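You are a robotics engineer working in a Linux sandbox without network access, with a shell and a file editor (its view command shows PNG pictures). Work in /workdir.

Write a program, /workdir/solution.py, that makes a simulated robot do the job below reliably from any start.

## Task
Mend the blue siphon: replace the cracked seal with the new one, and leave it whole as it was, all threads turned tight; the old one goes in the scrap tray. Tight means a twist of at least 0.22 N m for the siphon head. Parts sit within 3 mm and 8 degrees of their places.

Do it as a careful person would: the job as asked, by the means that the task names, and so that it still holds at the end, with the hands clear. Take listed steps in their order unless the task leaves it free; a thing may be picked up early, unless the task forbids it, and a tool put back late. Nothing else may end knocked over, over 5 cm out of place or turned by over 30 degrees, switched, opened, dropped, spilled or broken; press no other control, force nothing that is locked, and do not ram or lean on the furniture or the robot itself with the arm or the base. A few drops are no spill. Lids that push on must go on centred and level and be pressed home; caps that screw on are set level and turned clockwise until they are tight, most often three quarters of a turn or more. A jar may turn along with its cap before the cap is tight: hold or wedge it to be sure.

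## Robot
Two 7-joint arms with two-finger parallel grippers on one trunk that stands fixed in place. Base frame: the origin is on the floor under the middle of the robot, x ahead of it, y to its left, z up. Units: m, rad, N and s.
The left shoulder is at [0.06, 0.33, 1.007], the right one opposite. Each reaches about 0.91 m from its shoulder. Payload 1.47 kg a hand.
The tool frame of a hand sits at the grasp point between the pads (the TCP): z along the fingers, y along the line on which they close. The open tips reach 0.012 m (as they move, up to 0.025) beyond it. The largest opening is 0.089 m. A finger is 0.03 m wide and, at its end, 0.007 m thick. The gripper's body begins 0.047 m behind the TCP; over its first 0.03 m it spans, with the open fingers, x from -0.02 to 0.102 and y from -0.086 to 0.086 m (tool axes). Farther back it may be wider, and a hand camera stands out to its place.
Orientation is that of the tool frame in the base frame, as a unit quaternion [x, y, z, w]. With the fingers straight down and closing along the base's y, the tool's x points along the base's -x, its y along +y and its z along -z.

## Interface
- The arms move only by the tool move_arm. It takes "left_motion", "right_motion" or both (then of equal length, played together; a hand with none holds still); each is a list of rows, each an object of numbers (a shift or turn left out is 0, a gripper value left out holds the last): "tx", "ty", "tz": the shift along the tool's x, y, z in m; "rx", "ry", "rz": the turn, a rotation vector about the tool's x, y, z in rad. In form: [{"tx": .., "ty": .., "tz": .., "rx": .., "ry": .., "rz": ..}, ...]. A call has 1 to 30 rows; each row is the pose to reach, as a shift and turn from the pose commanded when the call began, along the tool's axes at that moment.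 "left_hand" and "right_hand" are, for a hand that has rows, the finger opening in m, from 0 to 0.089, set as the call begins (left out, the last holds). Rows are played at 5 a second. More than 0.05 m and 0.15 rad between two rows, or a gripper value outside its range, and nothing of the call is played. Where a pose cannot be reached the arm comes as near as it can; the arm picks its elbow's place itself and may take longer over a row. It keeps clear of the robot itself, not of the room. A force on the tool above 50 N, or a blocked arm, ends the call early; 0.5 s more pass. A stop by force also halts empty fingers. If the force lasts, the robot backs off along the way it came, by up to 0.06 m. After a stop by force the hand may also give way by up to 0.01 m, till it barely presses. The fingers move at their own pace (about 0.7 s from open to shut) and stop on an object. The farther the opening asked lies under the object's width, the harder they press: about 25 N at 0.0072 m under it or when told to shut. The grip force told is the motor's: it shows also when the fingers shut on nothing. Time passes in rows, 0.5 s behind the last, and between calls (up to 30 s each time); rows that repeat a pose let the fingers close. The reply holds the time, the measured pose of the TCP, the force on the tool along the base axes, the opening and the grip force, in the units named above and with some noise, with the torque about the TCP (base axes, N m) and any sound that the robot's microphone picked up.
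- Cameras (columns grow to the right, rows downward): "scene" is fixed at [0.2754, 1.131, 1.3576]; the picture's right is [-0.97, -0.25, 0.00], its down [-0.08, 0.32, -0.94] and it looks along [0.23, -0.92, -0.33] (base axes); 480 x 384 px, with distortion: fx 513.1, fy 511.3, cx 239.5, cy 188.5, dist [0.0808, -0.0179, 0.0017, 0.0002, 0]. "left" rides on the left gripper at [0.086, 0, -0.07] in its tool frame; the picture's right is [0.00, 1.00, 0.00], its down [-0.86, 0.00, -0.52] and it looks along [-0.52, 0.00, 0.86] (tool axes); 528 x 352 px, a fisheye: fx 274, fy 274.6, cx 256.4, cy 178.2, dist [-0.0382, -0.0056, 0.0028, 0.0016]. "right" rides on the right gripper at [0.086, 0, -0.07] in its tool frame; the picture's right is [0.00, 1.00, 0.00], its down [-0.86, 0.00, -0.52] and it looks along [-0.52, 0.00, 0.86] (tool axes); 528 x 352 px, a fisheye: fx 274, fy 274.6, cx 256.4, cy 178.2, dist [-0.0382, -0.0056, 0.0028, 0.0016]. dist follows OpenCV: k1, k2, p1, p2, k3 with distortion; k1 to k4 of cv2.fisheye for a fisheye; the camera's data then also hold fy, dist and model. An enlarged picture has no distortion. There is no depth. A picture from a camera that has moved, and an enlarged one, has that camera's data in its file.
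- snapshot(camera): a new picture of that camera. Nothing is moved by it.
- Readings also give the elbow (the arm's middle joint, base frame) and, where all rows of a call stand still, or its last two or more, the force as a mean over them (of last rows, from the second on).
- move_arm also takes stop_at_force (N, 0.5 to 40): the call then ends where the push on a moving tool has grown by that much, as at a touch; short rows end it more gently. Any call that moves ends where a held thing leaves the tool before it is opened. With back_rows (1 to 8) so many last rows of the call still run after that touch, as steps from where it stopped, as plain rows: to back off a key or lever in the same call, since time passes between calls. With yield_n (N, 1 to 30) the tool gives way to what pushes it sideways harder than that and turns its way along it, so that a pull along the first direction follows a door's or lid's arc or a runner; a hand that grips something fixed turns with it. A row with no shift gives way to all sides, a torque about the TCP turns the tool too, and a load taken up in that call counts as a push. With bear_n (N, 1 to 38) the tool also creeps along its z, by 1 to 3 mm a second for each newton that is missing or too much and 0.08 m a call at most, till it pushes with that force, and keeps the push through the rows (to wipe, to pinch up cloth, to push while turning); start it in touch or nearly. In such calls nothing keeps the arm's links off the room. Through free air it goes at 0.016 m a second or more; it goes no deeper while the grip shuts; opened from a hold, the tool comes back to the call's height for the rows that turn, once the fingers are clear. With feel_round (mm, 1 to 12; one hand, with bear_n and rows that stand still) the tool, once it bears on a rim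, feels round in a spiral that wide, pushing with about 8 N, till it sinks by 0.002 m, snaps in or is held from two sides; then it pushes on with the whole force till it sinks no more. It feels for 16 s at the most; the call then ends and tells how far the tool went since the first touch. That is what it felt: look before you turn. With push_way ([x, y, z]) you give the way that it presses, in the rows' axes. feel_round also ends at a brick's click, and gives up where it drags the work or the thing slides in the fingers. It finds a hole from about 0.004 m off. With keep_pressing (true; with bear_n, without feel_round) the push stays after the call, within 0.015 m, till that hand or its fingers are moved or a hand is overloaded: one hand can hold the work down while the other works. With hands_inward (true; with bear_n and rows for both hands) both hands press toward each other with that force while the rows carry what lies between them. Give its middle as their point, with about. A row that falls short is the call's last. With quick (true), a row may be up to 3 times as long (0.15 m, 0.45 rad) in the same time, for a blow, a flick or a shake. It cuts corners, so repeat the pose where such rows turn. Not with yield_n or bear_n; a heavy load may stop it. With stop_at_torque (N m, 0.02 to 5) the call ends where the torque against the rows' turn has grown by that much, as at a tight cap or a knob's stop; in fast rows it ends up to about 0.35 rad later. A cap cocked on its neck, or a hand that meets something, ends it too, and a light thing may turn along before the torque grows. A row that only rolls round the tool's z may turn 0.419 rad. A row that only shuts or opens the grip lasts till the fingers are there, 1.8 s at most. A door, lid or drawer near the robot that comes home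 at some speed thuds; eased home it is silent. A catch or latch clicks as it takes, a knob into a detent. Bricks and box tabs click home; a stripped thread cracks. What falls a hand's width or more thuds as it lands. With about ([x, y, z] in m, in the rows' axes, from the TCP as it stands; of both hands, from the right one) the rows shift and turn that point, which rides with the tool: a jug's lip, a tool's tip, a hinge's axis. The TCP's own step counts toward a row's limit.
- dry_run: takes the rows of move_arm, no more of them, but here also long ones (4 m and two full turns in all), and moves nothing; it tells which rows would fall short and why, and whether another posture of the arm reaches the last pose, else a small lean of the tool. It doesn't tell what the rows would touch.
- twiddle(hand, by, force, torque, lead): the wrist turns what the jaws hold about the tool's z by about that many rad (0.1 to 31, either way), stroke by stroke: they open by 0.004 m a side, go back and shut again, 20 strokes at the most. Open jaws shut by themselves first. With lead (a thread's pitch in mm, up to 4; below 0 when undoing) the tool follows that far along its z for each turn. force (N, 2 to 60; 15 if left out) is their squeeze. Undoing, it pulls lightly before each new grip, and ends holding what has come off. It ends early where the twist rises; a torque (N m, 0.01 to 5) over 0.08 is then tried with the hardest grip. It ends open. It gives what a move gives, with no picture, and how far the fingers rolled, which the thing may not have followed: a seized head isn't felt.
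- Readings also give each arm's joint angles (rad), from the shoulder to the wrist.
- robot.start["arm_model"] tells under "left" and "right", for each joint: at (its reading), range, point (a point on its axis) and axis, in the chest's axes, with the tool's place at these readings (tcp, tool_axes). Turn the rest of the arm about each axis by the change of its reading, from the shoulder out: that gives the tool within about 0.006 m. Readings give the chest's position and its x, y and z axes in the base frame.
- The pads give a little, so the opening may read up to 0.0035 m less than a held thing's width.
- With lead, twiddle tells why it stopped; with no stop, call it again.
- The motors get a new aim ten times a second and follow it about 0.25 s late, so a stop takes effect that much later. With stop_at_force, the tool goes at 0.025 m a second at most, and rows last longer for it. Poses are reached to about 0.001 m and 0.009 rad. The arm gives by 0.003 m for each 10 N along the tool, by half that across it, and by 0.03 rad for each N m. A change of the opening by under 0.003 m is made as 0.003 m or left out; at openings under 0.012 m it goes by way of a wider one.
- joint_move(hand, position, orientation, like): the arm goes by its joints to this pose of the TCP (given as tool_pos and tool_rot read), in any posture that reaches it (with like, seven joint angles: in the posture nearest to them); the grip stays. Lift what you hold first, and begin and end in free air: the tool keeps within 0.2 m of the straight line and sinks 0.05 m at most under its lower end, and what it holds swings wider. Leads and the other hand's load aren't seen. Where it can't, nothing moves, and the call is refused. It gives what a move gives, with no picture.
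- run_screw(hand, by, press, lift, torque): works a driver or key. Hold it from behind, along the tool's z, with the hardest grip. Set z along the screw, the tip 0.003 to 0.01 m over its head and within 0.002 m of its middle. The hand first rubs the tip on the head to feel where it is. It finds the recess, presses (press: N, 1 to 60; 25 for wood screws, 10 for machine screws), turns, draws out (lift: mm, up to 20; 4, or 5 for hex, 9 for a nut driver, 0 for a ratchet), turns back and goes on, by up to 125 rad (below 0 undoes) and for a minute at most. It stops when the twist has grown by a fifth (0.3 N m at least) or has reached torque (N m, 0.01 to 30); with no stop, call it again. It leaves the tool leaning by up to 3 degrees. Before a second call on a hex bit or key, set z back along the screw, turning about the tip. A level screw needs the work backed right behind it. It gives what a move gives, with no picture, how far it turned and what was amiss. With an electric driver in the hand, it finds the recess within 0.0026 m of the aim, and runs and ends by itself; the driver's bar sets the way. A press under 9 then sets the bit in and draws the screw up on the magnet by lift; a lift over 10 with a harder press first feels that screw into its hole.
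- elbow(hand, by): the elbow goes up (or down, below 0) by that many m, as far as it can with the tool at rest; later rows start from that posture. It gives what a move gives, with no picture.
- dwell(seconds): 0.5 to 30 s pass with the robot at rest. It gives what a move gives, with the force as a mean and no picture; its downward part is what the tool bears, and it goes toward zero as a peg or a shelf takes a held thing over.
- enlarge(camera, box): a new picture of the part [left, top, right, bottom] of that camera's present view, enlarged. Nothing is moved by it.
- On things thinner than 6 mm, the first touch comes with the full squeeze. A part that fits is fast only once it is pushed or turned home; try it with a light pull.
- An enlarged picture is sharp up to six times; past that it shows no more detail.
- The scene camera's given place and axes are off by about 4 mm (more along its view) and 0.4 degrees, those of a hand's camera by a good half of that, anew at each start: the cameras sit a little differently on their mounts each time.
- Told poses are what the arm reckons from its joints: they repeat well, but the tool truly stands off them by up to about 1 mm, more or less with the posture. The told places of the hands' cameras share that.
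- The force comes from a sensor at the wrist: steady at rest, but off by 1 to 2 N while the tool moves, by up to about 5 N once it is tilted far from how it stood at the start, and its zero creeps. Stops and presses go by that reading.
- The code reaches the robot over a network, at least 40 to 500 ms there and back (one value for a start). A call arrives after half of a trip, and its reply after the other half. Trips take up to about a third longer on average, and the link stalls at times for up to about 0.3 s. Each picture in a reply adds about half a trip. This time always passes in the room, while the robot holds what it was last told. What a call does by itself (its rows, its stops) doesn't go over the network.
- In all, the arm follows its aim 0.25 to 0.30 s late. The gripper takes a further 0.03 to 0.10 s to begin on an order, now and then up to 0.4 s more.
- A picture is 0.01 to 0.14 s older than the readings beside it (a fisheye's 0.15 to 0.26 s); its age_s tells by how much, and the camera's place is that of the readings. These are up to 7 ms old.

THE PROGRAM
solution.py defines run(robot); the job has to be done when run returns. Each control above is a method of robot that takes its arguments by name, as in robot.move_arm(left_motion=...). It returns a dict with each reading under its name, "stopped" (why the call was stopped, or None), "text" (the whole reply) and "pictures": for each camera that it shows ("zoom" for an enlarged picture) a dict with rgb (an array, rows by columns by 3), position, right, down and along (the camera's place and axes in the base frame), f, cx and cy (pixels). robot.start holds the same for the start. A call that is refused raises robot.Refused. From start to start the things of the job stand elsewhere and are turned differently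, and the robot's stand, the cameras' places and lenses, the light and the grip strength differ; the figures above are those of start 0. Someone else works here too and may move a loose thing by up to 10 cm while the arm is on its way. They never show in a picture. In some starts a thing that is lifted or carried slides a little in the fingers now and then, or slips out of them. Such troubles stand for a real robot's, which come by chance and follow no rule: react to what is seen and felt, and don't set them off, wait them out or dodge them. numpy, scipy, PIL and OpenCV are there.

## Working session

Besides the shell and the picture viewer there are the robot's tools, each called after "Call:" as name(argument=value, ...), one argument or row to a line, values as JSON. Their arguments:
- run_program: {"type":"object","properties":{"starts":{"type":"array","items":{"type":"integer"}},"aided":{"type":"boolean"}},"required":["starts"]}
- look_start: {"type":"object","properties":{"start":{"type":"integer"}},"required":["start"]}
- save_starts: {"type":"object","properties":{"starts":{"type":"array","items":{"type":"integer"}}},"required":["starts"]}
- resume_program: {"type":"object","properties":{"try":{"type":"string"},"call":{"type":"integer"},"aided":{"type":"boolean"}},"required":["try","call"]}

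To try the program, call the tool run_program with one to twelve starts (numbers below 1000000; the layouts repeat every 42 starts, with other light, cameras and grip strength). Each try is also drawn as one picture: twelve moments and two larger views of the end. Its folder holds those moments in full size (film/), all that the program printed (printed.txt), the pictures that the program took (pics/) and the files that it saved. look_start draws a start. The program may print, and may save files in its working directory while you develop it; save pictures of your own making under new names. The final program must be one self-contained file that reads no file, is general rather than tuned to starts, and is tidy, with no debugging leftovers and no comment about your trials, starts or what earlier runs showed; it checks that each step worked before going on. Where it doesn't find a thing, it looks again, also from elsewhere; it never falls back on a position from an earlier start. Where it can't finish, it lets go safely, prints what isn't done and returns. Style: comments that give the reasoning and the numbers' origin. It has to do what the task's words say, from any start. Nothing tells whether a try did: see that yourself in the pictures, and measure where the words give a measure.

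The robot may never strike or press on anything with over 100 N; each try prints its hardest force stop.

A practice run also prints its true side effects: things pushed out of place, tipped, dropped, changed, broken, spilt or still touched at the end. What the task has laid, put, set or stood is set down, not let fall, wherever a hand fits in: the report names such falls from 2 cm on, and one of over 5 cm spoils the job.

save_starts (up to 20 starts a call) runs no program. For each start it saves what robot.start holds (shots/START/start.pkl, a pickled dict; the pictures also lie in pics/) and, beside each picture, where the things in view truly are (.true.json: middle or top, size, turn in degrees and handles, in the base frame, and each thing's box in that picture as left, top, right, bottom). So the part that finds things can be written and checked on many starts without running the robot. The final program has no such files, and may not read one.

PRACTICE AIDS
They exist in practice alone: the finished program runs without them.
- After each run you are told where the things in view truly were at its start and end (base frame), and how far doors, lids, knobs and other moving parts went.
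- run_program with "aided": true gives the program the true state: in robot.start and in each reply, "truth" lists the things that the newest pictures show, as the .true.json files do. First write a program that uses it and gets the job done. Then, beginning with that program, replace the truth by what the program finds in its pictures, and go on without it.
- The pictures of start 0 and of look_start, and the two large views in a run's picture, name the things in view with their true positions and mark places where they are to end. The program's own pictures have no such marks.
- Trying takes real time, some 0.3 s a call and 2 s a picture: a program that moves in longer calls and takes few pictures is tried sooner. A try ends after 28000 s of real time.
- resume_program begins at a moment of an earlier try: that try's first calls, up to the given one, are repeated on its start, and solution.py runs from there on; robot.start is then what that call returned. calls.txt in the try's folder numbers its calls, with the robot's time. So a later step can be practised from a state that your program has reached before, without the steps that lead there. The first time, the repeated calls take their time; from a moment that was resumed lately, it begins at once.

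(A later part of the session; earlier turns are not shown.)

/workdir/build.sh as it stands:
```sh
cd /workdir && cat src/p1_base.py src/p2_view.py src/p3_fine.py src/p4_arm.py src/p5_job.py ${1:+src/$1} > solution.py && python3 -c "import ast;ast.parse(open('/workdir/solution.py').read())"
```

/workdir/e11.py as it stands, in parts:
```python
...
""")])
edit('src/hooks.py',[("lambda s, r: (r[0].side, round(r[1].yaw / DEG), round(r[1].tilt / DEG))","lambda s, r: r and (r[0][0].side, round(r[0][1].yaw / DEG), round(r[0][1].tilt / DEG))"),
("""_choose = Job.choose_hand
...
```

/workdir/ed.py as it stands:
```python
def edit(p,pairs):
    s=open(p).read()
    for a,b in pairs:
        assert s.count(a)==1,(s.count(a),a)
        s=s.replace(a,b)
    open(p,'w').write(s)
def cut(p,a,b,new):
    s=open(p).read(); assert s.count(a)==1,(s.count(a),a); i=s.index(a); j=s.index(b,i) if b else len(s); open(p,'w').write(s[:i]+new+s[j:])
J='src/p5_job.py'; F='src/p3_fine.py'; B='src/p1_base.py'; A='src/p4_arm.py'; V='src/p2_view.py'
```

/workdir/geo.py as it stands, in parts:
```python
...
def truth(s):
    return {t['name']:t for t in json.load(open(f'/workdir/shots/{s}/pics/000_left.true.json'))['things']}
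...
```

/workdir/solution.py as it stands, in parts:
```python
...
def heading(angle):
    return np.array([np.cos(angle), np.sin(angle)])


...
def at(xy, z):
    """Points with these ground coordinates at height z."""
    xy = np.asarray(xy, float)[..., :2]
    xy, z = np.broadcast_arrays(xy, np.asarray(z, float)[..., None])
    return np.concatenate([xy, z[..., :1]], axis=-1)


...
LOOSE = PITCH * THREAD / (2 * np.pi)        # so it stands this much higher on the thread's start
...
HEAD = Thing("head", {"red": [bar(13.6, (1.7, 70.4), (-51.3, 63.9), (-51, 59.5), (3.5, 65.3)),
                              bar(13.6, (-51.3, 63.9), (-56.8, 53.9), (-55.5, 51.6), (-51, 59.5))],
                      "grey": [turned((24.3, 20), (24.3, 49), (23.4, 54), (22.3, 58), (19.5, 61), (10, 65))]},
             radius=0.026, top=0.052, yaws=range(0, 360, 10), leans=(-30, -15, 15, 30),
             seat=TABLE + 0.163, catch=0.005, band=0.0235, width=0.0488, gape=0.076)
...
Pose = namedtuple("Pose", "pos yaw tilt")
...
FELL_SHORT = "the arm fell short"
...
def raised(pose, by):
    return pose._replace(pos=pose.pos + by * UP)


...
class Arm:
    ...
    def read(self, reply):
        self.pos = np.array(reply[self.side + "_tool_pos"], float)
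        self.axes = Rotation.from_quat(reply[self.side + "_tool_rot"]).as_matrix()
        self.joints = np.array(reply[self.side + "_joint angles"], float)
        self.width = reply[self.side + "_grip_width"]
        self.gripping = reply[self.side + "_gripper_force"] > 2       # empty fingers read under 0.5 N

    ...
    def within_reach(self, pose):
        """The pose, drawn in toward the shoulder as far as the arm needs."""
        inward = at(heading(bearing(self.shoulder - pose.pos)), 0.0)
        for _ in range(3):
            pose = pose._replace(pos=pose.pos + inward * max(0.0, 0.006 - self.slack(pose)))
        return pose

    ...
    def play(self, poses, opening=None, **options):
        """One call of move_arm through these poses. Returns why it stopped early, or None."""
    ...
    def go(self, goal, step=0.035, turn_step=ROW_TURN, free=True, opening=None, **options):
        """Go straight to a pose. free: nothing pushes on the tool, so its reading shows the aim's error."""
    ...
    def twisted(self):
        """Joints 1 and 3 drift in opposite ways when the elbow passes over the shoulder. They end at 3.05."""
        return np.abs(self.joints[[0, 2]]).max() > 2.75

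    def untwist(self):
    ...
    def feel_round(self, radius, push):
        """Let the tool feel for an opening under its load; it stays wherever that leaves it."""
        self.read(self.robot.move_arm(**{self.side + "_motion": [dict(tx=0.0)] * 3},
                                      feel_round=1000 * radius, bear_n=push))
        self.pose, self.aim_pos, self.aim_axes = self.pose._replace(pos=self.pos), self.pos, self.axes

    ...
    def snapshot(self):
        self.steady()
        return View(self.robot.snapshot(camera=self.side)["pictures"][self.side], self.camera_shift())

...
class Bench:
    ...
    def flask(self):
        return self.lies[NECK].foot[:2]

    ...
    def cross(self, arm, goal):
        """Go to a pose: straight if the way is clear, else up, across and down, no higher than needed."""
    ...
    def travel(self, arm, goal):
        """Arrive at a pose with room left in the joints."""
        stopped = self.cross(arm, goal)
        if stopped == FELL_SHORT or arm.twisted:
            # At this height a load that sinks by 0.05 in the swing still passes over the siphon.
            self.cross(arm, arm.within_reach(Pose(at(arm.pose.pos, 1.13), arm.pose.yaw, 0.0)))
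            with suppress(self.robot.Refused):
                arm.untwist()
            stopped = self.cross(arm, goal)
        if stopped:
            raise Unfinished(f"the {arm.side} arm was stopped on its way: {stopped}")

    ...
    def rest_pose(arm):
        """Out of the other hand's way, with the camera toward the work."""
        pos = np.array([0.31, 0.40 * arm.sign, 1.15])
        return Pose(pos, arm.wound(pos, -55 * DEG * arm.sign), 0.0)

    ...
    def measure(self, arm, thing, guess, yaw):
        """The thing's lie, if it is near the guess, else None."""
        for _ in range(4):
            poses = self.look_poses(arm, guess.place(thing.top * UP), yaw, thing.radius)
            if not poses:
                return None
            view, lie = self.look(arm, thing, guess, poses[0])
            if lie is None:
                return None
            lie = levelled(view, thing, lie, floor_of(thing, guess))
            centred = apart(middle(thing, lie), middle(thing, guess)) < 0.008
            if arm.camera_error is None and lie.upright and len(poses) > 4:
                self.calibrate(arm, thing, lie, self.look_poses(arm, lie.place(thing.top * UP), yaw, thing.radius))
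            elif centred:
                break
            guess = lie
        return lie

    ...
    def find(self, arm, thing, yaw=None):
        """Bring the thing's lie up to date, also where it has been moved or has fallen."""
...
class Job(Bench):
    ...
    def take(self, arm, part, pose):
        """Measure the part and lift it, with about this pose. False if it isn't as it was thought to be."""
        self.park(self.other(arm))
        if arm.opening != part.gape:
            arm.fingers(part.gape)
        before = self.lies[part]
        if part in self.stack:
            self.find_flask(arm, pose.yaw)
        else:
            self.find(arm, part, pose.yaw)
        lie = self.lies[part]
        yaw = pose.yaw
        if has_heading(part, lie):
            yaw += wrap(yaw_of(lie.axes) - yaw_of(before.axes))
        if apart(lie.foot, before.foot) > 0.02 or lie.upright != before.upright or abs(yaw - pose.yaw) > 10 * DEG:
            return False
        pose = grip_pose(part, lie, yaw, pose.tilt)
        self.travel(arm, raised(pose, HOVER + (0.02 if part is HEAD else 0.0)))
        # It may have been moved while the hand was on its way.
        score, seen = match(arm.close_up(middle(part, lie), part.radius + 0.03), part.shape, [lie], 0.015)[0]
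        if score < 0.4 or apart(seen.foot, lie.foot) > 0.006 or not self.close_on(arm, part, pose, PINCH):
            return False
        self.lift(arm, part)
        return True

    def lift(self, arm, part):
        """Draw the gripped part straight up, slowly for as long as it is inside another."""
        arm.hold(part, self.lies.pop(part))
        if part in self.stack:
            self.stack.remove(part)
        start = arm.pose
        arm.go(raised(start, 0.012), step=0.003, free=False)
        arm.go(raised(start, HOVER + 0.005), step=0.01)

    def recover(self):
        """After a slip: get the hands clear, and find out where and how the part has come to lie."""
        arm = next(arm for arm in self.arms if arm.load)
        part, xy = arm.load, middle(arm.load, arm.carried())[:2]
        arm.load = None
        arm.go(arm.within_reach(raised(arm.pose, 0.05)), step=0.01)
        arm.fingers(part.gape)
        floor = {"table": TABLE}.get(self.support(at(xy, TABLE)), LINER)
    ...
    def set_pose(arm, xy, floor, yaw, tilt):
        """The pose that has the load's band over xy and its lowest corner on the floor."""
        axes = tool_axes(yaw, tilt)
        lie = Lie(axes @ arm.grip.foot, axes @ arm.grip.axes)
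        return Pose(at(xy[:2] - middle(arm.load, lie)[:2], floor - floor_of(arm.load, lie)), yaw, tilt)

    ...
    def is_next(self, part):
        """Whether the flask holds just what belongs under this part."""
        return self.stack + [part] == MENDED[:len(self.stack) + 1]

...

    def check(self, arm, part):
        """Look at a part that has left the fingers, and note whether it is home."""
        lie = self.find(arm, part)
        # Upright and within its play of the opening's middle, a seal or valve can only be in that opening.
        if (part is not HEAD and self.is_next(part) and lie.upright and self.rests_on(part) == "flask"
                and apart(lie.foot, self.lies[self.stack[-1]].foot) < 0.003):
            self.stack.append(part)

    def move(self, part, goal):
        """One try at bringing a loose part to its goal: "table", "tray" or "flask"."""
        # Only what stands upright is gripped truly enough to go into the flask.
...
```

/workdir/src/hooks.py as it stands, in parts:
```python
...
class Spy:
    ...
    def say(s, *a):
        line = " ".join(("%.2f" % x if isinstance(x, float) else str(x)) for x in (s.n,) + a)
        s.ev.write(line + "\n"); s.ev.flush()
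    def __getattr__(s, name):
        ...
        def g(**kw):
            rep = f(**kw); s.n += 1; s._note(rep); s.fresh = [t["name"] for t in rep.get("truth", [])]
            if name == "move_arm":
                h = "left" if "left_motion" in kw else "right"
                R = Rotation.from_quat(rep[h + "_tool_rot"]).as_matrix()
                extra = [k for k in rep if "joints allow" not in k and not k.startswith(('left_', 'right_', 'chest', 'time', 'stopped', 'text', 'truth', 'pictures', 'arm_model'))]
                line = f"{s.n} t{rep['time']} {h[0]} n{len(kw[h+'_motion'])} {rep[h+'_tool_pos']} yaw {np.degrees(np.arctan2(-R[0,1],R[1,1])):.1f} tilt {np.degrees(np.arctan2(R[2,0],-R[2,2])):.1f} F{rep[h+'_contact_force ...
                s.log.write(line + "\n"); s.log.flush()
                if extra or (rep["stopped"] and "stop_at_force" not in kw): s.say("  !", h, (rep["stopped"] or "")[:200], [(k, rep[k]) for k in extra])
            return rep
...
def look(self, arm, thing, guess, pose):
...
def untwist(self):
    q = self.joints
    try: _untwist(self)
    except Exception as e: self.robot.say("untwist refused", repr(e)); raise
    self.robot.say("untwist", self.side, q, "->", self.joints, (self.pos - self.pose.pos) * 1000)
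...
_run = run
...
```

```bash
cd /workdir; cp -r src old/src_v2d; python3 - <<'E'
from ed import *
edit(A, [('''        """Joints 1 and 3 drift in opposite ways when the elbow passes over the shoulder. They end at 3.05."""
        return np.abs(self.joints[[0, 2]]).max() > 2.75
''','''        """Joints 1 and 3 drift in opposite ways when the elbow passes over the shoulder. They end at 3.05,
        and in that posture reaching out by 0.15 m takes joint 1 another 0.7 rad on."""
        return abs(self.joints[0]) > 2.3 or abs(self.joints[2]) > 2.9
''')])
edit(J, [('''        stopped = self.cross(arm, goal)
        if stopped == FELL_SHORT or arm.twisted:
            # At this height a load that sinks by 0.05 in the swing still passes over the siphon.
            self.cross(arm, arm.within_reach(Pose(at(arm.pose.pos, 1.13), arm.pose.yaw, 0.0)))
            with suppress(self.robot.Refused):
                arm.untwist()
            stopped = self.cross(arm, goal)
''','''        start = arm.pose
        stopped = self.cross(arm, goal)
        if stopped == FELL_SHORT or arm.twisted:
            for pose in (arm.pose, start, self.rest_pose(arm)):
                # At this height a load that sinks by 0.05 in the swing still passes over the siphon.
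                if not self.cross(arm, arm.within_reach(Pose(at(pose.pos, 1.13), pose.yaw, 0.0))):
                    with suppress(self.robot.Refused):
                        arm.untwist()
                        break
            stopped = self.cross(arm, goal)
'''),
('''            view, lie = self.look(arm, thing, guess, poses[0])
            if lie is None:
                return None
''','''            view, lie = self.look(arm, thing, guess, poses[0])
            if guess.upright and not (lie and lie.upright):
                # Glare or a shadow's edge can spoil one view, so a second one from the side decides.
                side = min(poses, key=lambda pose: abs(abs(pose.yaw - poses[0].yaw) - np.pi / 2))
                second = self.look(arm, thing, guess, side)
                view, lie = second if second[1] else (view, lie)
            if lie is None:
                return None
'''),
('''        else:
            self.find(arm, part, pose.yaw)
        lie = self.lies[part]
''','''        elif self.check(arm, part, pose.yaw):
            return False
        lie = self.lies[part]
'''),
('''    def check(self, arm, part):
        """Look at a part that has left the fingers, and note whether it is home."""
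        lie = self.find(arm, part)
''','''    def check(self, arm, part, yaw=None):
        """Look at a loose part. True if it turns out to be home in the flask."""
        lie = self.find(arm, part, yaw)
'''),
('''            self.stack.append(part)

    def move(''','''            self.stack.append(part)
        return part in self.stack

    def move('''),
])
E
cat > src/x_b.py <<'E'
class Done(Exception): pass
def experiment(j, yaw):
    r = j.robot; arm = j.turner; H = j.holder.side
    p = j.set_pose(arm, j.flask, HEAD.seat + LOOSE, yaw, 0.0)
    feet = {t.name: (j.lies[t].foot[:2] - j.flask) * 1000 for t in j.stack}
    r.say("EXP offsets", feet)
    j.travel(arm, raised(p, 0.065))
    for cam in ("scene", H, "scene"):
        r.snapshot(camera=cam)
        if "new seal" in r.fresh and "brass valve" in r.fresh: break
    else: print("not tracked", r.fresh)
    rng = np.random.default_rng(int(abs(p.pos[0]) * 1e4))
    xy, z0 = p.pos[:2].copy(), p.pos[2]
    def rel():
        a, b = (r.truth[n] for n in ("new seal", "brass valve"))
        return np.array([a["yaw"], b["yaw"], a["tilt"], b["tilt"]])
    def st():
        return " | ".join("%d,%d,%d y%d t%d" % (*np.rint(np.array(t["centre"]) * 1000), t["yaw"], t["tilt"]) for t in (r.truth[n] for n in ("siphon flask", "new seal", "brass valve", "siphon head")))
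    last = [rel()]; log = open("exp.txt", "w"); i = -1; kicks = []
    def chk(tag):
        now = rel(); L = r.last
        extra = [(k, L[k]) for k in L if "joints allow" not in k and not k.startswith(('left_', 'right_', 'chest', 'time', 'stopped', 'text', 'truth', 'pictures', 'arm_model'))]
        kick = np.abs((now - last[0] + 180) % 360 - 180).max() > 2.5
        log.write("%s %d %d %s %s F%s H%s %s %s %s\n" % ("KICK" if kick else "", r.n, i, tag, (arm.pos - at(xy, z0)) * 1000, L[arm.side + "_contact_force"], L[H + "_contact_force"], st(), "S" if L["stopped"] else "", extra or "")); log.flush()
        if kick: kicks.append((i, tag, (now - last[0]).round().astype(int).tolist()))
        last[0] = now
        if now[2:].max() > 12 and not tag.startswith("nudge"): raise Done
    def P(off, dz): return Pose(at(xy + off, z0 + dz), p.yaw, 0.0)
    def centred():
        nonlocal xy, z0
        xy = arm.pos[:2] + 0.00015 * (np.array(r.last[arm.side + "_contact_force"][:2]) - f0[:2]); z0 = arm.pos[2]
    O = np.zeros(2)
    try:
        for dz in (0.04, 0.025, 0.015): arm.go(P(O, dz), step=0.004); chk("down")
        for i in range(54):
            if i == 20:
                way = heading(rng.uniform(0, 7))
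                arm.go(P(O, 0.0195), step=0.003); arm.go(P(0.008 * way, 0.0195), step=0.002); chk("nudge0")
                arm.go(P(0.0118 * way, 0.0195), step=0.0005, free=False); chk("nudge1")
                arm.go(P(O, 0.0195), step=0.002); chk("nudge2")
            if i == 40:
                for dz, rad in ((0.009, 0.0033), (0.0195, 0.010)):
                    arm.go(P(O, dz), step=0.003)
                    arm.play([P(rad * min(1, k / 4) * heading(k * 0.35), dz) for k in range(1, 27)]); chk("nudge-ring")
                    arm.go(P(O, dz), step=0.002); chk("nudge-back")
            off = heading(rng.uniform(0, 7)) * 0.0006 * rng.uniform()
            arm.go(P(off, 0.009), step=0.003); chk("top"); f0 = np.array(r.last[arm.side + "_contact_force"])
            arm.go(P(off, 0.0035), step=0.001, free=False, stop_at_force=3)
            if arm.pos[2] > z0 + 0.005:
                chk("rim"); arm.feel_round(0.004, 8); chk("feel")
                if arm.pos[2] < z0 + 0.002: centred(); z0 += 0.0002
            else:
                chk("edge-in")
                arm.go(P(off, -0.003), step=0.001, free=False, stop_at_force=3); chk("capture"); centred()
            arm.go(P(O, 0.0035), step=0.001, free=False); chk("release")
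    except Done: pass
    print({k: v.round(1).tolist() for k, v in feet.items()}, "entries", i + 1, kicks)
    raise Done
_hold = Job.hold_flask
def hold_flask(self, look_yaw=None):
    _hold(self, look_yaw)
    if self.turner.load is HEAD and self.is_next(HEAD): experiment(self, look_yaw)
Job.hold_flask = hold_flask
def run(robot):
    with suppress(Done): _run(Spy(robot))
E
python3 - <<'E'
from ed import *
edit('src/hooks.py', [("rep = f(**kw); s.n += 1;", "rep = s.last = f(**kw); s.n += 1;")])
E
sh build.sh hooks.py; cat src/x_b.py >> solution.py; python3 -c "
import ast;ast.parse(open('solution.py').read())"; python3 -m pyflakes solution.py 2>&1 | head
```

```text
python3.13: No module named pyflakes
```

Call:
run_program(
  starts=[53,54,55,56,57,58,59,60,61,62,63,64],
  aided=true,
)

```text
start 53: the program ran to its end; ended at 828 s after 489 calls; force stops 0; side effects: ss bottle is still touched; ss head is still touched; picture: runs/057_start53/film.png
truly, at the start (base frame, m): siphon flask middle [0.597, 0.042, 0.829], turned -58.0 degrees; new seal middle [0.734, -0.078, 0.753], turned -121.0 degrees; siphon head middle [0.597, 0.042, 0.938], turned -58.0 degrees; scrap top [0.74, 0.155, 0.744], turned -90.0 degrees; grate bar middle [0.534, -0.28, 0.757], turned 0.0 degrees
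truly, at the end (base frame, m): siphon flask middle [0.595, 0.041, 0.829], turned -60.0 degrees; new seal middle [0.596, 0.041, 0.92], turned -98.0 degrees; brass valve middle [0.596, 0.041, 0.936], turned -46.0 degrees; siphon head middle [0.597, 0.042, 0.956], turned -64.0 degrees; cracked seal middle [0.74, 0.154, 0.753], turned -95.0 degrees; scrap top [0.74, 0.155, 0.744], turned -90.0 degrees; spares dish middle [0.734, -0.078, 0.746], turned -121.0 degrees; scrap tray middle [0.74, 0.155, 0.754], turned -90.0 degrees; grate bar middle [0.606, -0.28, 0.757], turned 0.0 degrees; grate bar middle [0.57, -0.28, 0.757], turned 0.0 degrees; grate bar middle [0.642, -0.28, 0.757], turned 0.0 degrees; grate bar middle [0.534, -0.28, 0.757], turned 0.0 degrees; grate bar middle [0.678, -0.28, 0.757], turned 0.0 degrees; bar rest middle [0.66, -0.28, 0.746], turned -90.0 degrees; grate bar middle [0.714, -0.28, 0.757], turned 0.0 degrees; grate bar middle [0.75, -0.28, 0.757], turned 0.0 degrees
{'flask': [0.0, 0.0], 'new seal': [-0.2, 0.5], 'valve': [-0.8, 1.0]} entries 54 [(20, 'nudge1', [-3, -1, 4, 4]), (20, 'nudge2', [0, 0, -4, -4]), (40, 'nudge-ring', [-12, -11, 0, 0]), (40, 'nudge-ring', [-2, -9, 0, 0])]

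start 54: the program ran to its end; ended at 446 s after 265 calls; force stops 0; side effects: ss bottle is still touched; ss head is still touched; picture: runs/057_start54/film.png
truly, at the start (base frame, m): siphon flask middle [0.456, -0.127, 0.829], turned -110.0 degrees; new seal middle [0.53, -0.264, 0.753], turned -75.0 degrees; siphon head middle [0.456, -0.128, 0.938], turned -110.0 degrees; scrap top [0.615, -0.06, 0.744], turned 36.0 degrees; grate bar middle [0.434, -0.43, 0.757], turned 0.0 degrees; grate bar middle [0.47, -0.43, 0.757], turned 0.0 degrees; grate bar middle [0.506, -0.43, 0.757], turned 0.0 degrees; spares dish middle [0.53, -0.264, 0.746], turned -75.0 degrees; grate bar middle [0.542, -0.43, 0.757], turned 0.0 degrees; grate bar middle [0.578, -0.43, 0.757], turned 0.0 degrees; bar rest middle [0.56, -0.43, 0.746], turned -90.0 degrees
truly, at the end (base frame, m): siphon flask middle [0.453, -0.128, 0.829], turned -108.0 degrees; new seal middle [0.454, -0.128, 0.92], turned -86.0 degrees; brass valve middle [0.452, -0.129, 0.936], turned -15.0 degrees; siphon head middle [0.453, -0.129, 0.951], turned -117.0 degrees; cracked seal middle [0.616, -0.059, 0.753], turned -110.0 degrees; scrap top [0.615, -0.06, 0.744], turned 36.0 degrees; spares dish middle [0.53, -0.264, 0.746], turned -75.0 degrees; scrap tray middle [0.615, -0.06, 0.754], turned 36.0 degrees; grate bar middle [0.47, -0.43, 0.757], turned 0.0 degrees; grate bar middle [0.434, -0.43, 0.757], turned 0.0 degrees; grate bar middle [0.506, -0.43, 0.757], turned 0.0 degrees; grate bar middle [0.542, -0.43, 0.757], turned 0.0 degrees; bar rest middle [0.56, -0.43, 0.746], turned -90.0 degrees; grate bar middle [0.578, -0.43, 0.757], turned 0.0 degrees; grate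 bar middle [0.614, -0.43, 0.757], turned 0.0 degrees; grate bar middle [0.65, -0.43, 0.757], turned 0.0 degrees
{'flask': [0.0, 0.0], 'new seal': [-0.2, -0.1], 'valve': [0.4, -0.4]} entries 3 [(2, 'release', [-8, 93, 0, 173])]

start 55: the program ran to its end; ended at 856 s after 479 calls; force stops 0; side effects: ss bottle is still touched; ss head is still touched; picture: runs/057_start55/film.png
truly, at the start (base frame, m): siphon flask middle [0.501, 0.158, 0.829], turned -84.0 degrees; new seal middle [0.49, -0.067, 0.753], turned -88.0 degrees; siphon head middle [0.501, 0.157, 0.938], turned -84.0 degrees; scrap top [0.64, 0.155, 0.744], turned -90.0 degrees; spares dish middle [0.49, -0.067, 0.746], turned -88.0 degrees
truly, at the end (base frame, m): siphon flask middle [0.494, 0.157, 0.829], turned -83.0 degrees; new seal middle [0.495, 0.157, 0.92], turned -108.0 degrees; brass valve middle [0.495, 0.158, 0.936], turned -103.0 degrees; siphon head middle [0.498, 0.158, 0.958], turned -76.0 degrees; cracked seal middle [0.639, 0.155, 0.753], turned -69.0 degrees; scrap top [0.64, 0.155, 0.744], turned -90.0 degrees; scrap tray middle [0.64, 0.155, 0.754], turned -90.0 degrees; spares dish middle [0.49, -0.067, 0.746], turned -88.0 degrees; siphon leaflet middle [0.912, 0.01, 0.873], turned -90.0 degrees
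{'flask': [0.0, 0.0], 'new seal': [0.4, -0.5], 'valve': [-0.1, -1.1]} entries 54 [(4, 'edge-in', [-7, -1, 0, 0]), (40, 'nudge-ring', [-18, -18, 0, 0]), (40, 'nudge-ring', [-9, -23, 0, 0]), (41, 'top', [0, 0, 3, 3]), (41, 'edge-in', [0, 0, -3, -3])]

start 56: the program ran to its end; ended at 616 s after 366 calls; force stops 0; side effects: ss bottle is still touched; ss head is still touched; picture: runs/057_start56/film.png
truly, at the start (base frame, m): siphon flask middle [0.55, 0.139, 0.829], turned -70.0 degrees; new seal middle [0.509, -0.058, 0.753], turned -72.0 degrees; siphon head middle [0.55, 0.139, 0.938], turned -70.0 degrees; scrap top [0.686, 0.103, 0.744], turned -106.0 degrees; spares dish middle [0.509, -0.058, 0.746], turned -72.0 degrees; grate bar middle [0.484, -0.23, 0.757], turned 0.0 degrees; grate bar middle [0.52, -0.23, 0.757], turned 0.0 degrees
truly, at the end (base frame, m): siphon flask middle [0.551, 0.136, 0.829], turned -69.0 degrees; new seal middle [0.549, 0.143, 0.932], turned 0.0 degrees; brass valve middle [0.554, 0.129, 0.935], turned 2.0 degrees; siphon head middle [0.552, 0.136, 0.947], turned -71.0 degrees; cracked seal middle [0.687, 0.102, 0.753], turned -79.0 degrees; scrap top [0.686, 0.103, 0.744], turned -106.0 degrees; scrap tray middle [0.686, 0.103, 0.754], turned -106.0 degrees; spares dish middle [0.51, -0.059, 0.746], turned -72.0 degrees; grate bar middle [0.556, -0.23, 0.757], turned 0.0 degrees; grate bar middle [0.52, -0.23, 0.757], turned 0.0 degrees; siphon leaflet middle [0.933, 0.054, 0.873], turned -95.0 degrees; grate bar middle [0.592, -0.23, 0.757], turned 0.0 degrees; grate bar middle [0.484, -0.23, 0.757], turned 0.0 degrees; grate bar middle [0.628, -0.23, 0.757], turned 0.0 degrees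; bar rest middle [0.61, -0.23, 0.746], turned -90.0 degrees; grate bar middle [0.664, -0.23, 0.757], turned 0.0 degrees
{'flask': [0.0, 0.0], 'new seal': [0.5, -0.4], 'valve': [0.2, 0.1]} entries 25 [(20, 'feel', [2, 14, 0, 0]), (24, 'capture', [72, 63, 75, 75])]

start 57: the program ran to its end; ended at 876 s after 485 calls; force stops 1, the hardest at 50 N; side effects: ss bottle is still touched; ss head is still touched; picture: runs/057_start57/film.png
truly, at the start (base frame, m): siphon flask middle [0.382, -0.073, 0.829], turned -93.0 degrees; new seal middle [0.377, -0.184, 0.753], turned -86.0 degrees; siphon head middle [0.382, -0.073, 0.938], turned -93.0 degrees; scrap top [0.532, -0.065, 0.744], turned 28.0 degrees
truly, at the end (base frame, m): siphon flask middle [0.378, -0.071, 0.829], turned -90.0 degrees; new seal middle [0.378, -0.07, 0.92], turned -83.0 degrees; brass valve middle [0.378, -0.069, 0.936], turned -100.0 degrees; siphon head middle [0.378, -0.066, 0.955], turned -95.0 degrees; cracked seal middle [0.533, -0.065, 0.753], turned -121.0 degrees; scrap top [0.532, -0.065, 0.744], turned 28.0 degrees; spares dish middle [0.377, -0.184, 0.746], turned -86.0 degrees; scrap tray middle [0.532, -0.065, 0.754], turned 28.0 degrees; grate bar middle [0.384, -0.38, 0.757], turned 0.0 degrees; grate bar middle [0.42, -0.38, 0.757], turned 0.0 degrees; grate bar middle [0.456, -0.38, 0.757], turned 0.0 degrees; grate bar middle [0.492, -0.38, 0.757], turned 0.0 degrees; bar rest middle [0.51, -0.38, 0.746], turned -90.0 degrees; grate bar middle [0.528, -0.38, 0.757], turned 0.0 degrees; grate bar middle [0.564, -0.38, 0.757], turned 0.0 degrees; grate bar middle [0.6, -0.38, 0.757], turned 0.0 degrees
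{'flask': [0.0, 0.0], 'new seal': [-0.3, 0.3], 'valve': [0.6, 0.7]} entries 54 [(20, 'nudge1', [0, 0, 4, 4]), (20, 'nudge2', [0, 0, -4, -4]), (40, 'nudge-ring', [-3, -3, 0, 0]), (40, 'nudge-ring', [0, -7, 0, 0])]

start 58: the program ran to its end; ended at 579 s after 424 calls; force stops 0; side effects: none; picture: runs/057_start58/film.png
truly, at the start (base frame, m): siphon flask middle [0.42, 0.042, 0.829], turned -61.0 degrees; new seal middle [0.553, -0.085, 0.753], turned -91.0 degrees; siphon head middle [0.42, 0.042, 0.938], turned -61.0 degrees; scrap top [0.575, 0.052, 0.744], turned -72.0 degrees
truly, at the end (base frame, m): siphon flask middle [0.42, 0.042, 0.829], turned -60.0 degrees; new seal middle [0.42, 0.042, 0.92], turned -89.0 degrees; brass valve middle [0.42, 0.042, 0.936], turned -90.0 degrees; siphon head middle [0.461, 0.164, 0.775], turned 28.0 degrees; cracked seal middle [0.576, 0.052, 0.753], turned -60.0 degrees; scrap top [0.575, 0.052, 0.744], turned -72.0 degrees; firebrick middle [0.378, -0.433, 0.751], turned 0.0 degrees; grate bar middle [0.384, -0.28, 0.757], turned 0.0 degrees; firebrick middle [0.378, -0.519, 0.751], turned 0.0 degrees; grate bar middle [0.42, -0.28, 0.757], turned 0.0 degrees; grate bar middle [0.456, -0.28, 0.757], turned 0.0 degrees; grate bar middle [0.492, -0.28, 0.757], turned 0.0 degrees
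Stopped: the same step keeps failing.
Not done: the head back on, tight.

start 59: the program ran to its end; ended at 825 s after 496 calls; force stops 0; side effects: ss bottle is still touched; ss head is still touched; picture: runs/057_start59/film.png
truly, at the start (base frame, m): siphon flask middle [0.614, 0.008, 0.829], turned -68.0 degrees; new seal middle [0.735, -0.049, 0.753], turned -90.0 degrees; siphon head middle [0.614, 0.007, 0.938], turned -68.0 degrees; scrap top [0.74, 0.105, 0.744], turned -90.0 degrees
truly, at the end (base frame, m): siphon flask middle [0.61, 0.005, 0.829], turned -69.0 degrees; new seal middle [0.61, 0.005, 0.92], turned -99.0 degrees; brass valve middle [0.61, 0.005, 0.936], turned -80.0 degrees; siphon head middle [0.611, 0.005, 0.951], turned -70.0 degrees; cracked seal middle [0.739, 0.105, 0.753], turned -125.0 degrees; scrap top [0.74, 0.105, 0.744], turned -90.0 degrees; spares dish middle [0.735, -0.048, 0.746], turned -90.0 degrees; scrap tray middle [0.74, 0.105, 0.754], turned -90.0 degrees; siphon leaflet middle [0.964, -0.039, 0.873], turned -93.0 degrees; grate bar middle [0.606, -0.33, 0.757], turned 0.0 degrees; grate bar middle [0.642, -0.33, 0.757], turned 0.0 degrees; grate bar middle [0.57, -0.33, 0.757], turned 0.0 degrees; grate bar middle [0.678, -0.33, 0.757], turned 0.0 degrees; grate bar middle [0.534, -0.33, 0.757], turned 0.0 degrees; bar rest middle [0.66, -0.33, 0.746], turned -90.0 degrees; grate bar middle [0.714, -0.33, 0.757], turned 0.0 degrees
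{'flask': [0.0, 0.0], 'new seal': [-0.1, 0.8], 'valve': [-0.2, 1.4]} entries 54 [(26, 'capture', [-4, -2, 0, 0]), (40, 'nudge-ring', [0, -4, 0, 0])]

start 60: the program ran to its end; ended at 882 s after 478 calls; force stops 0; side effects: ss bottle is still touched; ss head is still touched; picture: runs/057_start60/film.png
truly, at the start (base frame, m): siphon flask middle [0.675, -0.065, 0.829], turned -88.0 degrees; new seal middle [0.636, -0.255, 0.753], turned -79.0 degrees; siphon head middle [0.675, -0.066, 0.938], turned -88.0 degrees; scrap top [0.499, -0.114, 0.744], turned 128.0 degrees; scrap tray middle [0.499, -0.114, 0.754], turned 128.0 degrees; grate bar middle [0.434, -0.43, 0.757], turned 0.0 degrees; grate bar middle [0.47, -0.43, 0.757], turned 0.0 degrees
truly, at the end (base frame, m): siphon flask middle [0.672, -0.065, 0.836], turned -86.0 degrees; new seal middle [0.67, -0.061, 0.927], turned -94.0 degrees; brass valve middle [0.67, -0.061, 0.942], turned -96.0 degrees; siphon head middle [0.67, -0.061, 0.954], turned -98.0 degrees; cracked seal middle [0.498, -0.114, 0.753], turned -86.0 degrees; scrap top [0.499, -0.114, 0.744], turned 128.0 degrees; scrap tray middle [0.499, -0.114, 0.754], turned 128.0 degrees; spares dish middle [0.636, -0.255, 0.746], turned -79.0 degrees; siphon leaflet middle [0.912, -0.139, 0.873], turned -89.0 degrees; grate bar middle [0.686, -0.43, 0.757], turned 0.0 degrees; grate bar middle [0.65, -0.43, 0.757], turned 0.0 degrees; grate bar middle [0.614, -0.43, 0.757], turned 0.0 degrees; ripe lemon middle [0.96, -0.17, 1.212], turned -90.0 degrees; grate bar middle [0.578, -0.43, 0.757], turned 0.0 degrees; bar rest middle [0.56, -0.43, 0.746], turned -90.0 degrees; grate bar middle [0.542,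 -0.43, 0.757], turned 0.0 degrees
{'flask': [0.0, 0.0], 'new seal': [-0.2, 0.0], 'valve': [-1.3, 0.1]} entries 54 [(40, 'nudge-ring', [0, -5, 0, 0])]

start 61: the program ran to its end; ended at 946 s after 476 calls; force stops 0; side effects: ss bottle is still touched; ss head is still touched; picture: runs/057_start61/film.png
truly, at the start (base frame, m): siphon flask middle [0.482, 0.099, 0.829], turned -67.0 degrees; new seal middle [0.583, -0.153, 0.753], turned -90.0 degrees; siphon head middle [0.482, 0.098, 0.938], turned -67.0 degrees; scrap top [0.629, -0.014, 0.744], turned -28.0 degrees; grate bar middle [0.434, -0.33, 0.757], turned 0.0 degrees; spares dish middle [0.583, -0.153, 0.746], turned -90.0 degrees; grate bar middle [0.47, -0.33, 0.757], turned 0.0 degrees
truly, at the end (base frame, m): siphon flask middle [0.477, 0.097, 0.829], turned -63.0 degrees; new seal middle [0.477, 0.097, 0.92], turned -88.0 degrees; brass valve middle [0.477, 0.098, 0.936], turned -74.0 degrees; siphon head middle [0.478, 0.097, 0.951], turned -71.0 degrees; cracked seal middle [0.63, -0.014, 0.753], turned -69.0 degrees; scrap top [0.629, -0.014, 0.744], turned -28.0 degrees; scrap tray middle [0.629, -0.014, 0.754], turned -28.0 degrees; spares dish middle [0.584, -0.153, 0.746], turned -90.0 degrees; grate bar middle [0.47, -0.33, 0.757], turned 0.0 degrees; grate bar middle [0.506, -0.33, 0.757], turned 0.0 degrees; grate bar middle [0.434, -0.33, 0.757], turned 0.0 degrees; grate bar middle [0.542, -0.33, 0.757], turned 0.0 degrees
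{'flask': [0.0, 0.0], 'new seal': [0.7, -0.6], 'valve': [1.6, -0.6]} entries 54 [(40, 'nudge-ring', [0, -6, 0, 0])]

start 62: the program ran to its end; ended at 1192 s after 672 calls; force stops 0; side effects: ss bottle is still touched; ss head is still touched; picture: runs/057_start62/film.png
truly, at the start (base frame, m): siphon flask middle [0.452, -0.028, 0.829], turned -121.0 degrees; new seal middle [0.485, -0.167, 0.753], turned -88.0 degrees; siphon head middle [0.452, -0.029, 0.938], turned -121.0 degrees; scrap top [0.64, 0.055, 0.744], turned -90.0 degrees
truly, at the end (base frame, m): siphon flask middle [0.449, -0.03, 0.829], turned -117.0 degrees; new seal middle [0.449, -0.029, 0.92], turned -43.0 degrees; brass valve middle [0.448, -0.029, 0.936], turned -107.0 degrees; siphon head middle [0.448, -0.03, 0.951], turned -112.0 degrees; cracked seal middle [0.664, 0.053, 0.753], turned 55.0 degrees; scrap top [0.666, 0.054, 0.744], turned -107.0 degrees; spares dish middle [0.485, -0.167, 0.746], turned -88.0 degrees; scrap tray middle [0.666, 0.054, 0.754], turned -107.0 degrees; grate bar middle [0.434, -0.38, 0.757], turned 0.0 degrees; grate bar middle [0.47, -0.38, 0.757], turned 0.0 degrees; grate bar middle [0.506, -0.38, 0.757], turned 0.0 degrees; grate bar middle [0.542, -0.38, 0.757], turned 0.0 degrees; bar rest middle [0.56, -0.38, 0.746], turned -90.0 degrees; grate bar middle [0.578, -0.38, 0.757], turned 0.0 degrees; grate bar middle [0.614, -0.38, 0.757], turned 0.0 degrees; siphon leaflet middle [0.869, -0.084, 0.873], turned -89.0 degrees
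{'flask': [0.0, 0.0], 'new seal': [0.3, -0.6], 'valve': [0.6, -1.2]} entries 54 [(40, 'nudge-ring', [0, -7, 0, 0]), (52, 'feel', [37, 38, 0, 0])]

start 63: the program ran to its end; ended at 863 s after 508 calls; force stops 0; side effects: ss bottle is still touched; ss head is still touched; picture: runs/057_start63/film.png
truly, at the start (base frame, m): siphon flask middle [0.569, 0.092, 0.829], turned -77.0 degrees; new seal middle [0.699, -0.14, 0.753], turned -121.0 degrees; siphon head middle [0.569, 0.091, 0.938], turned -77.0 degrees; scrap top [0.74, 0.105, 0.744], turned -90.0 degrees
truly, at the end (base frame, m): siphon flask middle [0.566, 0.092, 0.829], turned -78.0 degrees; new seal middle [0.566, 0.092, 0.92], turned -93.0 degrees; brass valve middle [0.566, 0.093, 0.936], turned -104.0 degrees; siphon head middle [0.568, 0.088, 0.956], turned -83.0 degrees; cracked seal middle [0.741, 0.105, 0.753], turned -80.0 degrees; scrap top [0.74, 0.105, 0.744], turned -90.0 degrees; scrap tray middle [0.74, 0.105, 0.754], turned -90.0 degrees; spares dish middle [0.698, -0.14, 0.746], turned -121.0 degrees; grate bar middle [0.57, -0.33, 0.757], turned 0.0 degrees; grate bar middle [0.534, -0.33, 0.757], turned 0.0 degrees; grate bar middle [0.606, -0.33, 0.757], turned 0.0 degrees; grate bar middle [0.642, -0.33, 0.757], turned 0.0 degrees
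{'flask': [0.0, 0.0], 'new seal': [-0.6, -0.1], 'valve': [-1.3, -0.1]} entries 54 [(11, 'release', [0, 0, 4, 4]), (12, 'top', [0, 0, -4, -4]), (12, 'release', [-1, 0, 3, 3]), (13, 'top', [1, 1, -3, -3]), (20, 'nudge1', [1, 3, 7, 7]), (20, 'nudge2', [-1, 0, -7, -7]), (40, 'nudge-ring', [-21, -21, 0, 0]), (40, 'nudge-ring', [-6, -14, 0, 0])]

start 64: the program ran to its end; ended at 1110 s after 504 calls; force stops 0; side effects: ss bottle is still touched; ss head is still touched; picture: runs/057_start64/film.png
truly, at the start (base frame, m): siphon flask middle [0.516, -0.02, 0.829], turned -46.0 degrees; new seal middle [0.674, -0.021, 0.753], turned -111.0 degrees; siphon head middle [0.516, -0.02, 0.938], turned -46.0 degrees; scrap top [0.69, 0.105, 0.744], turned -90.0 degrees; grate bar middle [0.484, -0.33, 0.757], turned 0.0 degrees; grate bar middle [0.52, -0.33, 0.757], turned 0.0 degrees
truly, at the end (base frame, m): siphon flask middle [0.512, -0.018, 0.83], turned -46.0 degrees; new seal middle [0.51, -0.016, 0.921], turned -114.0 degrees; brass valve middle [0.51, -0.015, 0.937], turned -50.0 degrees; siphon head middle [0.51, -0.015, 0.948], turned -65.0 degrees; cracked seal middle [0.69, 0.105, 0.753], turned -47.0 degrees; scrap top [0.69, 0.105, 0.744], turned -90.0 degrees; spares dish middle [0.674, -0.021, 0.746], turned -111.0 degrees; scrap tray middle [0.69, 0.105, 0.754], turned -90.0 degrees; grate bar middle [0.52, -0.33, 0.757], turned 0.0 degrees; grate bar middle [0.484, -0.33, 0.757], turned 0.0 degrees; grate bar middle [0.556, -0.33, 0.757], turned 0.0 degrees; grate bar middle [0.592, -0.33, 0.757], turned 0.0 degrees; bar rest middle [0.61, -0.33, 0.746], turned -90.0 degrees; grate bar middle [0.628, -0.33, 0.757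], turned 0.0 degrees; grate bar middle [0.664, -0.33, 0.757], turned 0.0 degrees; grate bar middle [0.7, -0.33, 0.757], turned 0.0 degrees
{'flask': [0.0, 0.0], 'new seal': [0.1, -0.7], 'valve': [0.1, 0.2]} entries 54 []
```

```bash
cd /workdir; for s in 54 56 55 59 62; do echo "== $s"; grep -B3 -A1 KICK runs/057_start$s/exp.txt | grep -v nudge | cut -c1-260 | head -24; done
```

```text
== 54
 262 2 top [ 0.5 -0.6  9.5] F[-0.3, 0.7, -0.8] H[-1.0, 1.1, 0.2] 453,-129,829 y-108 t0 | 453,-129,920 y-78 t0 | 454,-129,936 y-108 t0 | 454,-130,956 y-117 t0  
 263 2 edge-in [0.2 0.  3.6] F[-0.1, 0.5, -0.6] H[-1.0, 0.6, 0.2] 453,-129,829 y-108 t0 | 453,-129,920 y-78 t0 | 454,-129,936 y-108 t0 | 453,-129,951 y-117 t0  
 264 2 capture [0.1 0.3 0.1] F[-0.9, 0.8, 0.5] H[-0.2, 0.8, 0.4] 453,-129,829 y-108 t0 | 453,-128,920 y-78 t0 | 454,-129,936 y-108 t0 | 453,-129,947 y-117 t0 S 
KICK 265 2 release [ 0.1 -0.1  3.6] F[0.0, 0.7, -0.6] H[-0.7, 1.1, 0.4] 453,-128,829 y-108 t0 | 454,-128,920 y-86 t0 | 452,-129,936 y-15 t173 | 453,-129,951 y-117 t0  
== 56
 348 20 top [ 0.3 -0.2 10.8] F[-0.9, -1.2, 4.2] H[-1.2, -0.8, 0.2] 551,137,829 y-69 t0 | 552,137,920 y-75 t0 | 552,137,936 y-75 t0 | 557,136,964 y-75 t1  
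 349 20 rim [ 0.3 -0.4 10.6] F[1.0, -1.1, 0.0] H[-1.4, -0.8, 0.1] 551,137,829 y-69 t0 | 552,137,920 y-75 t0 | 552,137,936 y-75 t0 | 557,136,964 y-75 t0 S 
KICK 350 20 feel [-4.8 -1.3 -6.7] F[2.0, -0.5, 1.0] H[-0.1, -0.3, 0.2] 551,137,829 y-69 t0 | 551,137,920 y-73 t0 | 551,136,936 y-61 t0 | 551,136,947 y-74 t0 S [('the left tool went since the first touch', [-0.0055, -0.0008, -0.0171])]
 351 20 release [ 0.6 -0.3  4. ] F[0.7, -0.4, -0.8] H[-0.6, 0.0, 0.1] 551,136,829 y-69 t0 | 551,137,920 y-73 t0 | 551,136,936 y-61 t0 | 552,136,951 y-74 t0  
--
 363 23 release [-0.5  0.2  3.3] F[0.8, -0.9, -0.3] H[-0.8, -0.4, 0.2] 551,136,829 y-69 t0 | 551,137,920 y-72 t0 | 551,136,936 y-61 t0 | 551,136,951 y-73 t0  
 364 24 top [0.5 0.1 9.2] F[0.9, -0.9, -0.7] H[-1.0, 0.9, 0.2] 551,136,829 y-69 t0 | 551,137,920 y-72 t0 | 551,136,936 y-61 t0 | 552,136,956 y-73 t0  
 365 24 edge-in [-0.  -0.6  3.4] F[0.6, -0.6, -0.9] H[-1.4, -0.5, 0.1] 551,136,829 y-69 t0 | 551,137,920 y-72 t0 | 551,136,936 y-61 t0 | 552,135,951 y-73 t0  
KICK 366 24 capture [-0.1 -0.  -0.1] F[0.2, -0.2, 0.1] H[-0.4, 0.0, 0.1] 551,136,829 y-69 t0 | 549,143,932 y0 t75 | 554,129,935 y2 t75 | 552,136,947 y-71 t0 S 
== 55
 268 3 capture [-0.1  0.3  0.2] F[0.3, -0.1, 0.8] H[0.8, 0.2, 0.4] 499,159,829 y-84 t0 | 500,158,920 y-84 t0 | 499,157,936 y-73 t0 | 499,158,947 y-83 t0 S 
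 269 3 release [-0.1 -0.1  3.8] F[-0.2, 0.1, -0.3] H[0.7, -0.3, 0.8] 499,158,829 y-84 t0 | 500,158,920 y-84 t0 | 499,157,936 y-73 t0 | 499,158,951 y-83 t0  
 270 4 top [-0.5  0.1  8.6] F[-0.4, 0.0, -0.4] H[1.8, 0.2, 0.5] 499,158,829 y-84 t0 | 500,158,920 y-84 t0 | 499,157,936 y-73 t0 | 499,158,956 y-83 t0  
KICK 271 4 edge-in [-0.2  0.2  3.7] F[-0.1, 0.2, 0.3] H[2.0, 0.0, 0.4] 500,158,829 y-84 t0 | 500,159,920 y-91 t0 | 500,159,936 y-74 t0 | 499,158,951 y-83 t0  
 272 4 capture [0.  0.1 0. ] F[-0.4, 0.1, 1.2] H[1.6, -0.6, 0.5] 499,158,829 y-84 t0 | 500,159,920 y-91 t0 | 500,159,936 y-74 t0 | 499,158,947 y-83 t0 S 
--
 415 39 edge-in [0.5 0.1 2.6] F[-0.8, -0.2, 0.2] H[0.6, 0.5, 0.7] 494,157,829 y-83 t0 | 495,157,920 y-89 t0 | 495,157,936 y-70 t0 | 498,159,956 y-76 t2  
 416 39 capture [ 0.3 -0.1  0.1] F[-0.9, 0.3, 1.6] H[0.3, 0.0, 0.6] 494,157,829 y-83 t0 | 495,157,920 y-89 t0 | 495,157,936 y-70 t0 | 498,159,954 y-76 t2 S 
 417 39 release [ 0.6 -0.5  3.1] F[-0.6, 0.1, 0.3] H[0.0, -0.6, 0.6] 494,157,829 y-83 t0 | 495,157,920 y-89 t0 | 495,157,936 y-70 t0 | 498,159,957 y-77 t2  
--
 425 40 edge-in [-0.3 -0.7  3.7] F[-0.4, 0.1, 0.3] H[0.4, -0.6, 0.6] 494,157,829 y-83 t0 | 494,158,920 y-116 t0 | 495,159,936 y-111 t0 | 498,158,957 y-76 t2  
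 426 40 capture [-0.1 -0.7 -0.3] F[-0.4, 0.3, 1.4] H[0.1, -0.1, 0.5] 494,157,829 y-83 t0 | 494,158,920 y-116 t0 | 495,159,936 y-111 t0 | 498,158,954 y-76 t2 S 
 427 40 release [0.1 0.3 3.5] F[-0.6, 0.2, 0.1] H[0.0, -0.3, 0.4] 494,157,829 y-83 t0 | 494,158,920 y-116 t0 | 495,159,936 y-111 t0 | 498,159,957 y-76 t2  
KICK 428 41 top [1.  0.8 9.1] F[-0.8, 0.2, -0.1] H[0.5, -0.1, 0.5] 494,157,829 y-83 t0 | 495,158,921 y-116 t3 | 496,159,936 y-111 t3 | 499,159,962 y-76 t2  
KICK 429 41 edge-in [ 0.4 -0.2  3.5] F[-0.6, 0.6, 0.3] H[0.3, -0.5, 0.3] 494,157,829 y-83 t0 | 495,158,920 y-116 t0 | 495,158,936 y-111 t0 | 498,158,957 y-76 t2  
 430 41 capture [ 0.4 -0.4  0.3] F[-0.6, 0.0, 1.4] H[0.2, -0.6, 0.6] 494,157,829 y-83 t0 | 495,158,920 y-116 t0 | 495,158,936 y-111 t0 | 498,158,954 y-76 t2 S 
== 59
 378 25 release [0.1 0.4 4.1] F[0.0, -0.4, -0.7] H[-0.4, -0.1, -1.2] 611,7,829 y-68 t0 | 612,6,920 y-94 t0 | 612,6,936 y-73 t0 | 611,6,951 y-72 t0  
 379 26 top [-0.2  0.3  8.7] F[-0.1, -0.4, -0.9] H[-0.5, 0.1, -1.3] 611,7,829 y-68 t0 | 612,7,920 y-94 t0 | 612,6,936 y-73 t0 | 611,6,956 y-72 t0  
 380 26 edge-in [-0.1  0.6  3.8] F[0.2, -0.2, -0.8] H[-1.2, -0.4, -0.8] 611,7,829 y-68 t0 | 612,7,920 y-94 t0 | 612,6,936 y-73 t0 | 611,6,951 y-72 t0  
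KICK 381 26 capture [-0.2 -0.1  0.3] F[0.2, -0.8, -0.6] H[-0.6, -0.4, -0.9] 611,6,829 y-69 t0 | 611,6,920 y-98 t0 | 611,5,936 y-75 t0 | 611,6,947 y-72 t0 S 
 382 26 release [-0.2  0.5  4.3] F[-0.2, -0.3, -0.5] H[-1.5, -1.3, -0.4] 611,5,829 y-69 t0 | 611,5,920 y-98 t0 | 611,4,936 y-75 t0 | 611,6,951 y-72 t1  
--
 434 39 release [0.  0.2 5. ] F[0.1, 0.0, -0.9] H[-1.1, 0.0, -1.3] 611,5,829 y-69 t0 | 611,5,920 y-99 t0 | 611,5,935 y-76 t0 | 611,5,952 y-71 t0  
== 62
 610 39 release [0.1 0.5 3.7] F[0.0, 0.6, -0.6] H[-0.5, -2.0, 1.1] 448,-29,829 y-118 t0 | 449,-29,920 y-79 t0 | 450,-30,936 y-137 t0 | 448,-29,950 y-112 t0  
--
 664 51 release [0.1 0.  3.4] F[0.2, 0.7, -0.9] H[-1.1, -1.1, 0.4] 449,-30,829 y-118 t0 | 449,-30,920 y-80 t0 | 449,-29,936 y-145 t0 | 449,-30,951 y-112 t1  
 665 52 top [ 0.1 -0.2  9.2] F[0.2, 0.5, -1.1] H[-0.9, -1.2, 0.2] 449,-30,829 y-118 t0 | 449,-30,920 y-80 t0 | 449,-29,936 y-145 t0 | 449,-30,956 y-112 t1  
 666 52 rim [ 0.9 -0.1  5.8] F[0.1, 0.4, 0.2] H[-0.4, -1.3, 0.4] 449,-30,829 y-118 t0 | 449,-30,920 y-80 t0 | 449,-29,936 y-145 t0 | 450,-30,953 y-112 t1 S 
KICK 667 52 feel [-0.4  0.3 -1. ] F[0.3, -0.6, 0.4] H[0.5, -1.7, 0.5] 449,-30,829 y-117 t0 | 449,-29,920 y-43 t0 | 449,-29,936 y-107 t0 | 448,-30,947 y-112 t0 S [('the right tool went since the first touch', [-0.0015, 0.0001, -0.0067])]
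 668 52 release [-0.1  0.6  3.3] F[-0.3, -0.5, -1.0] H[-0.3, -1.7, 0.2] 449,-30,829 y-117 t0 | 449,-29,920 y-43 t0 | 449,-29,936 y-107 t0 | 449,-29,951 y-112 t0  
```

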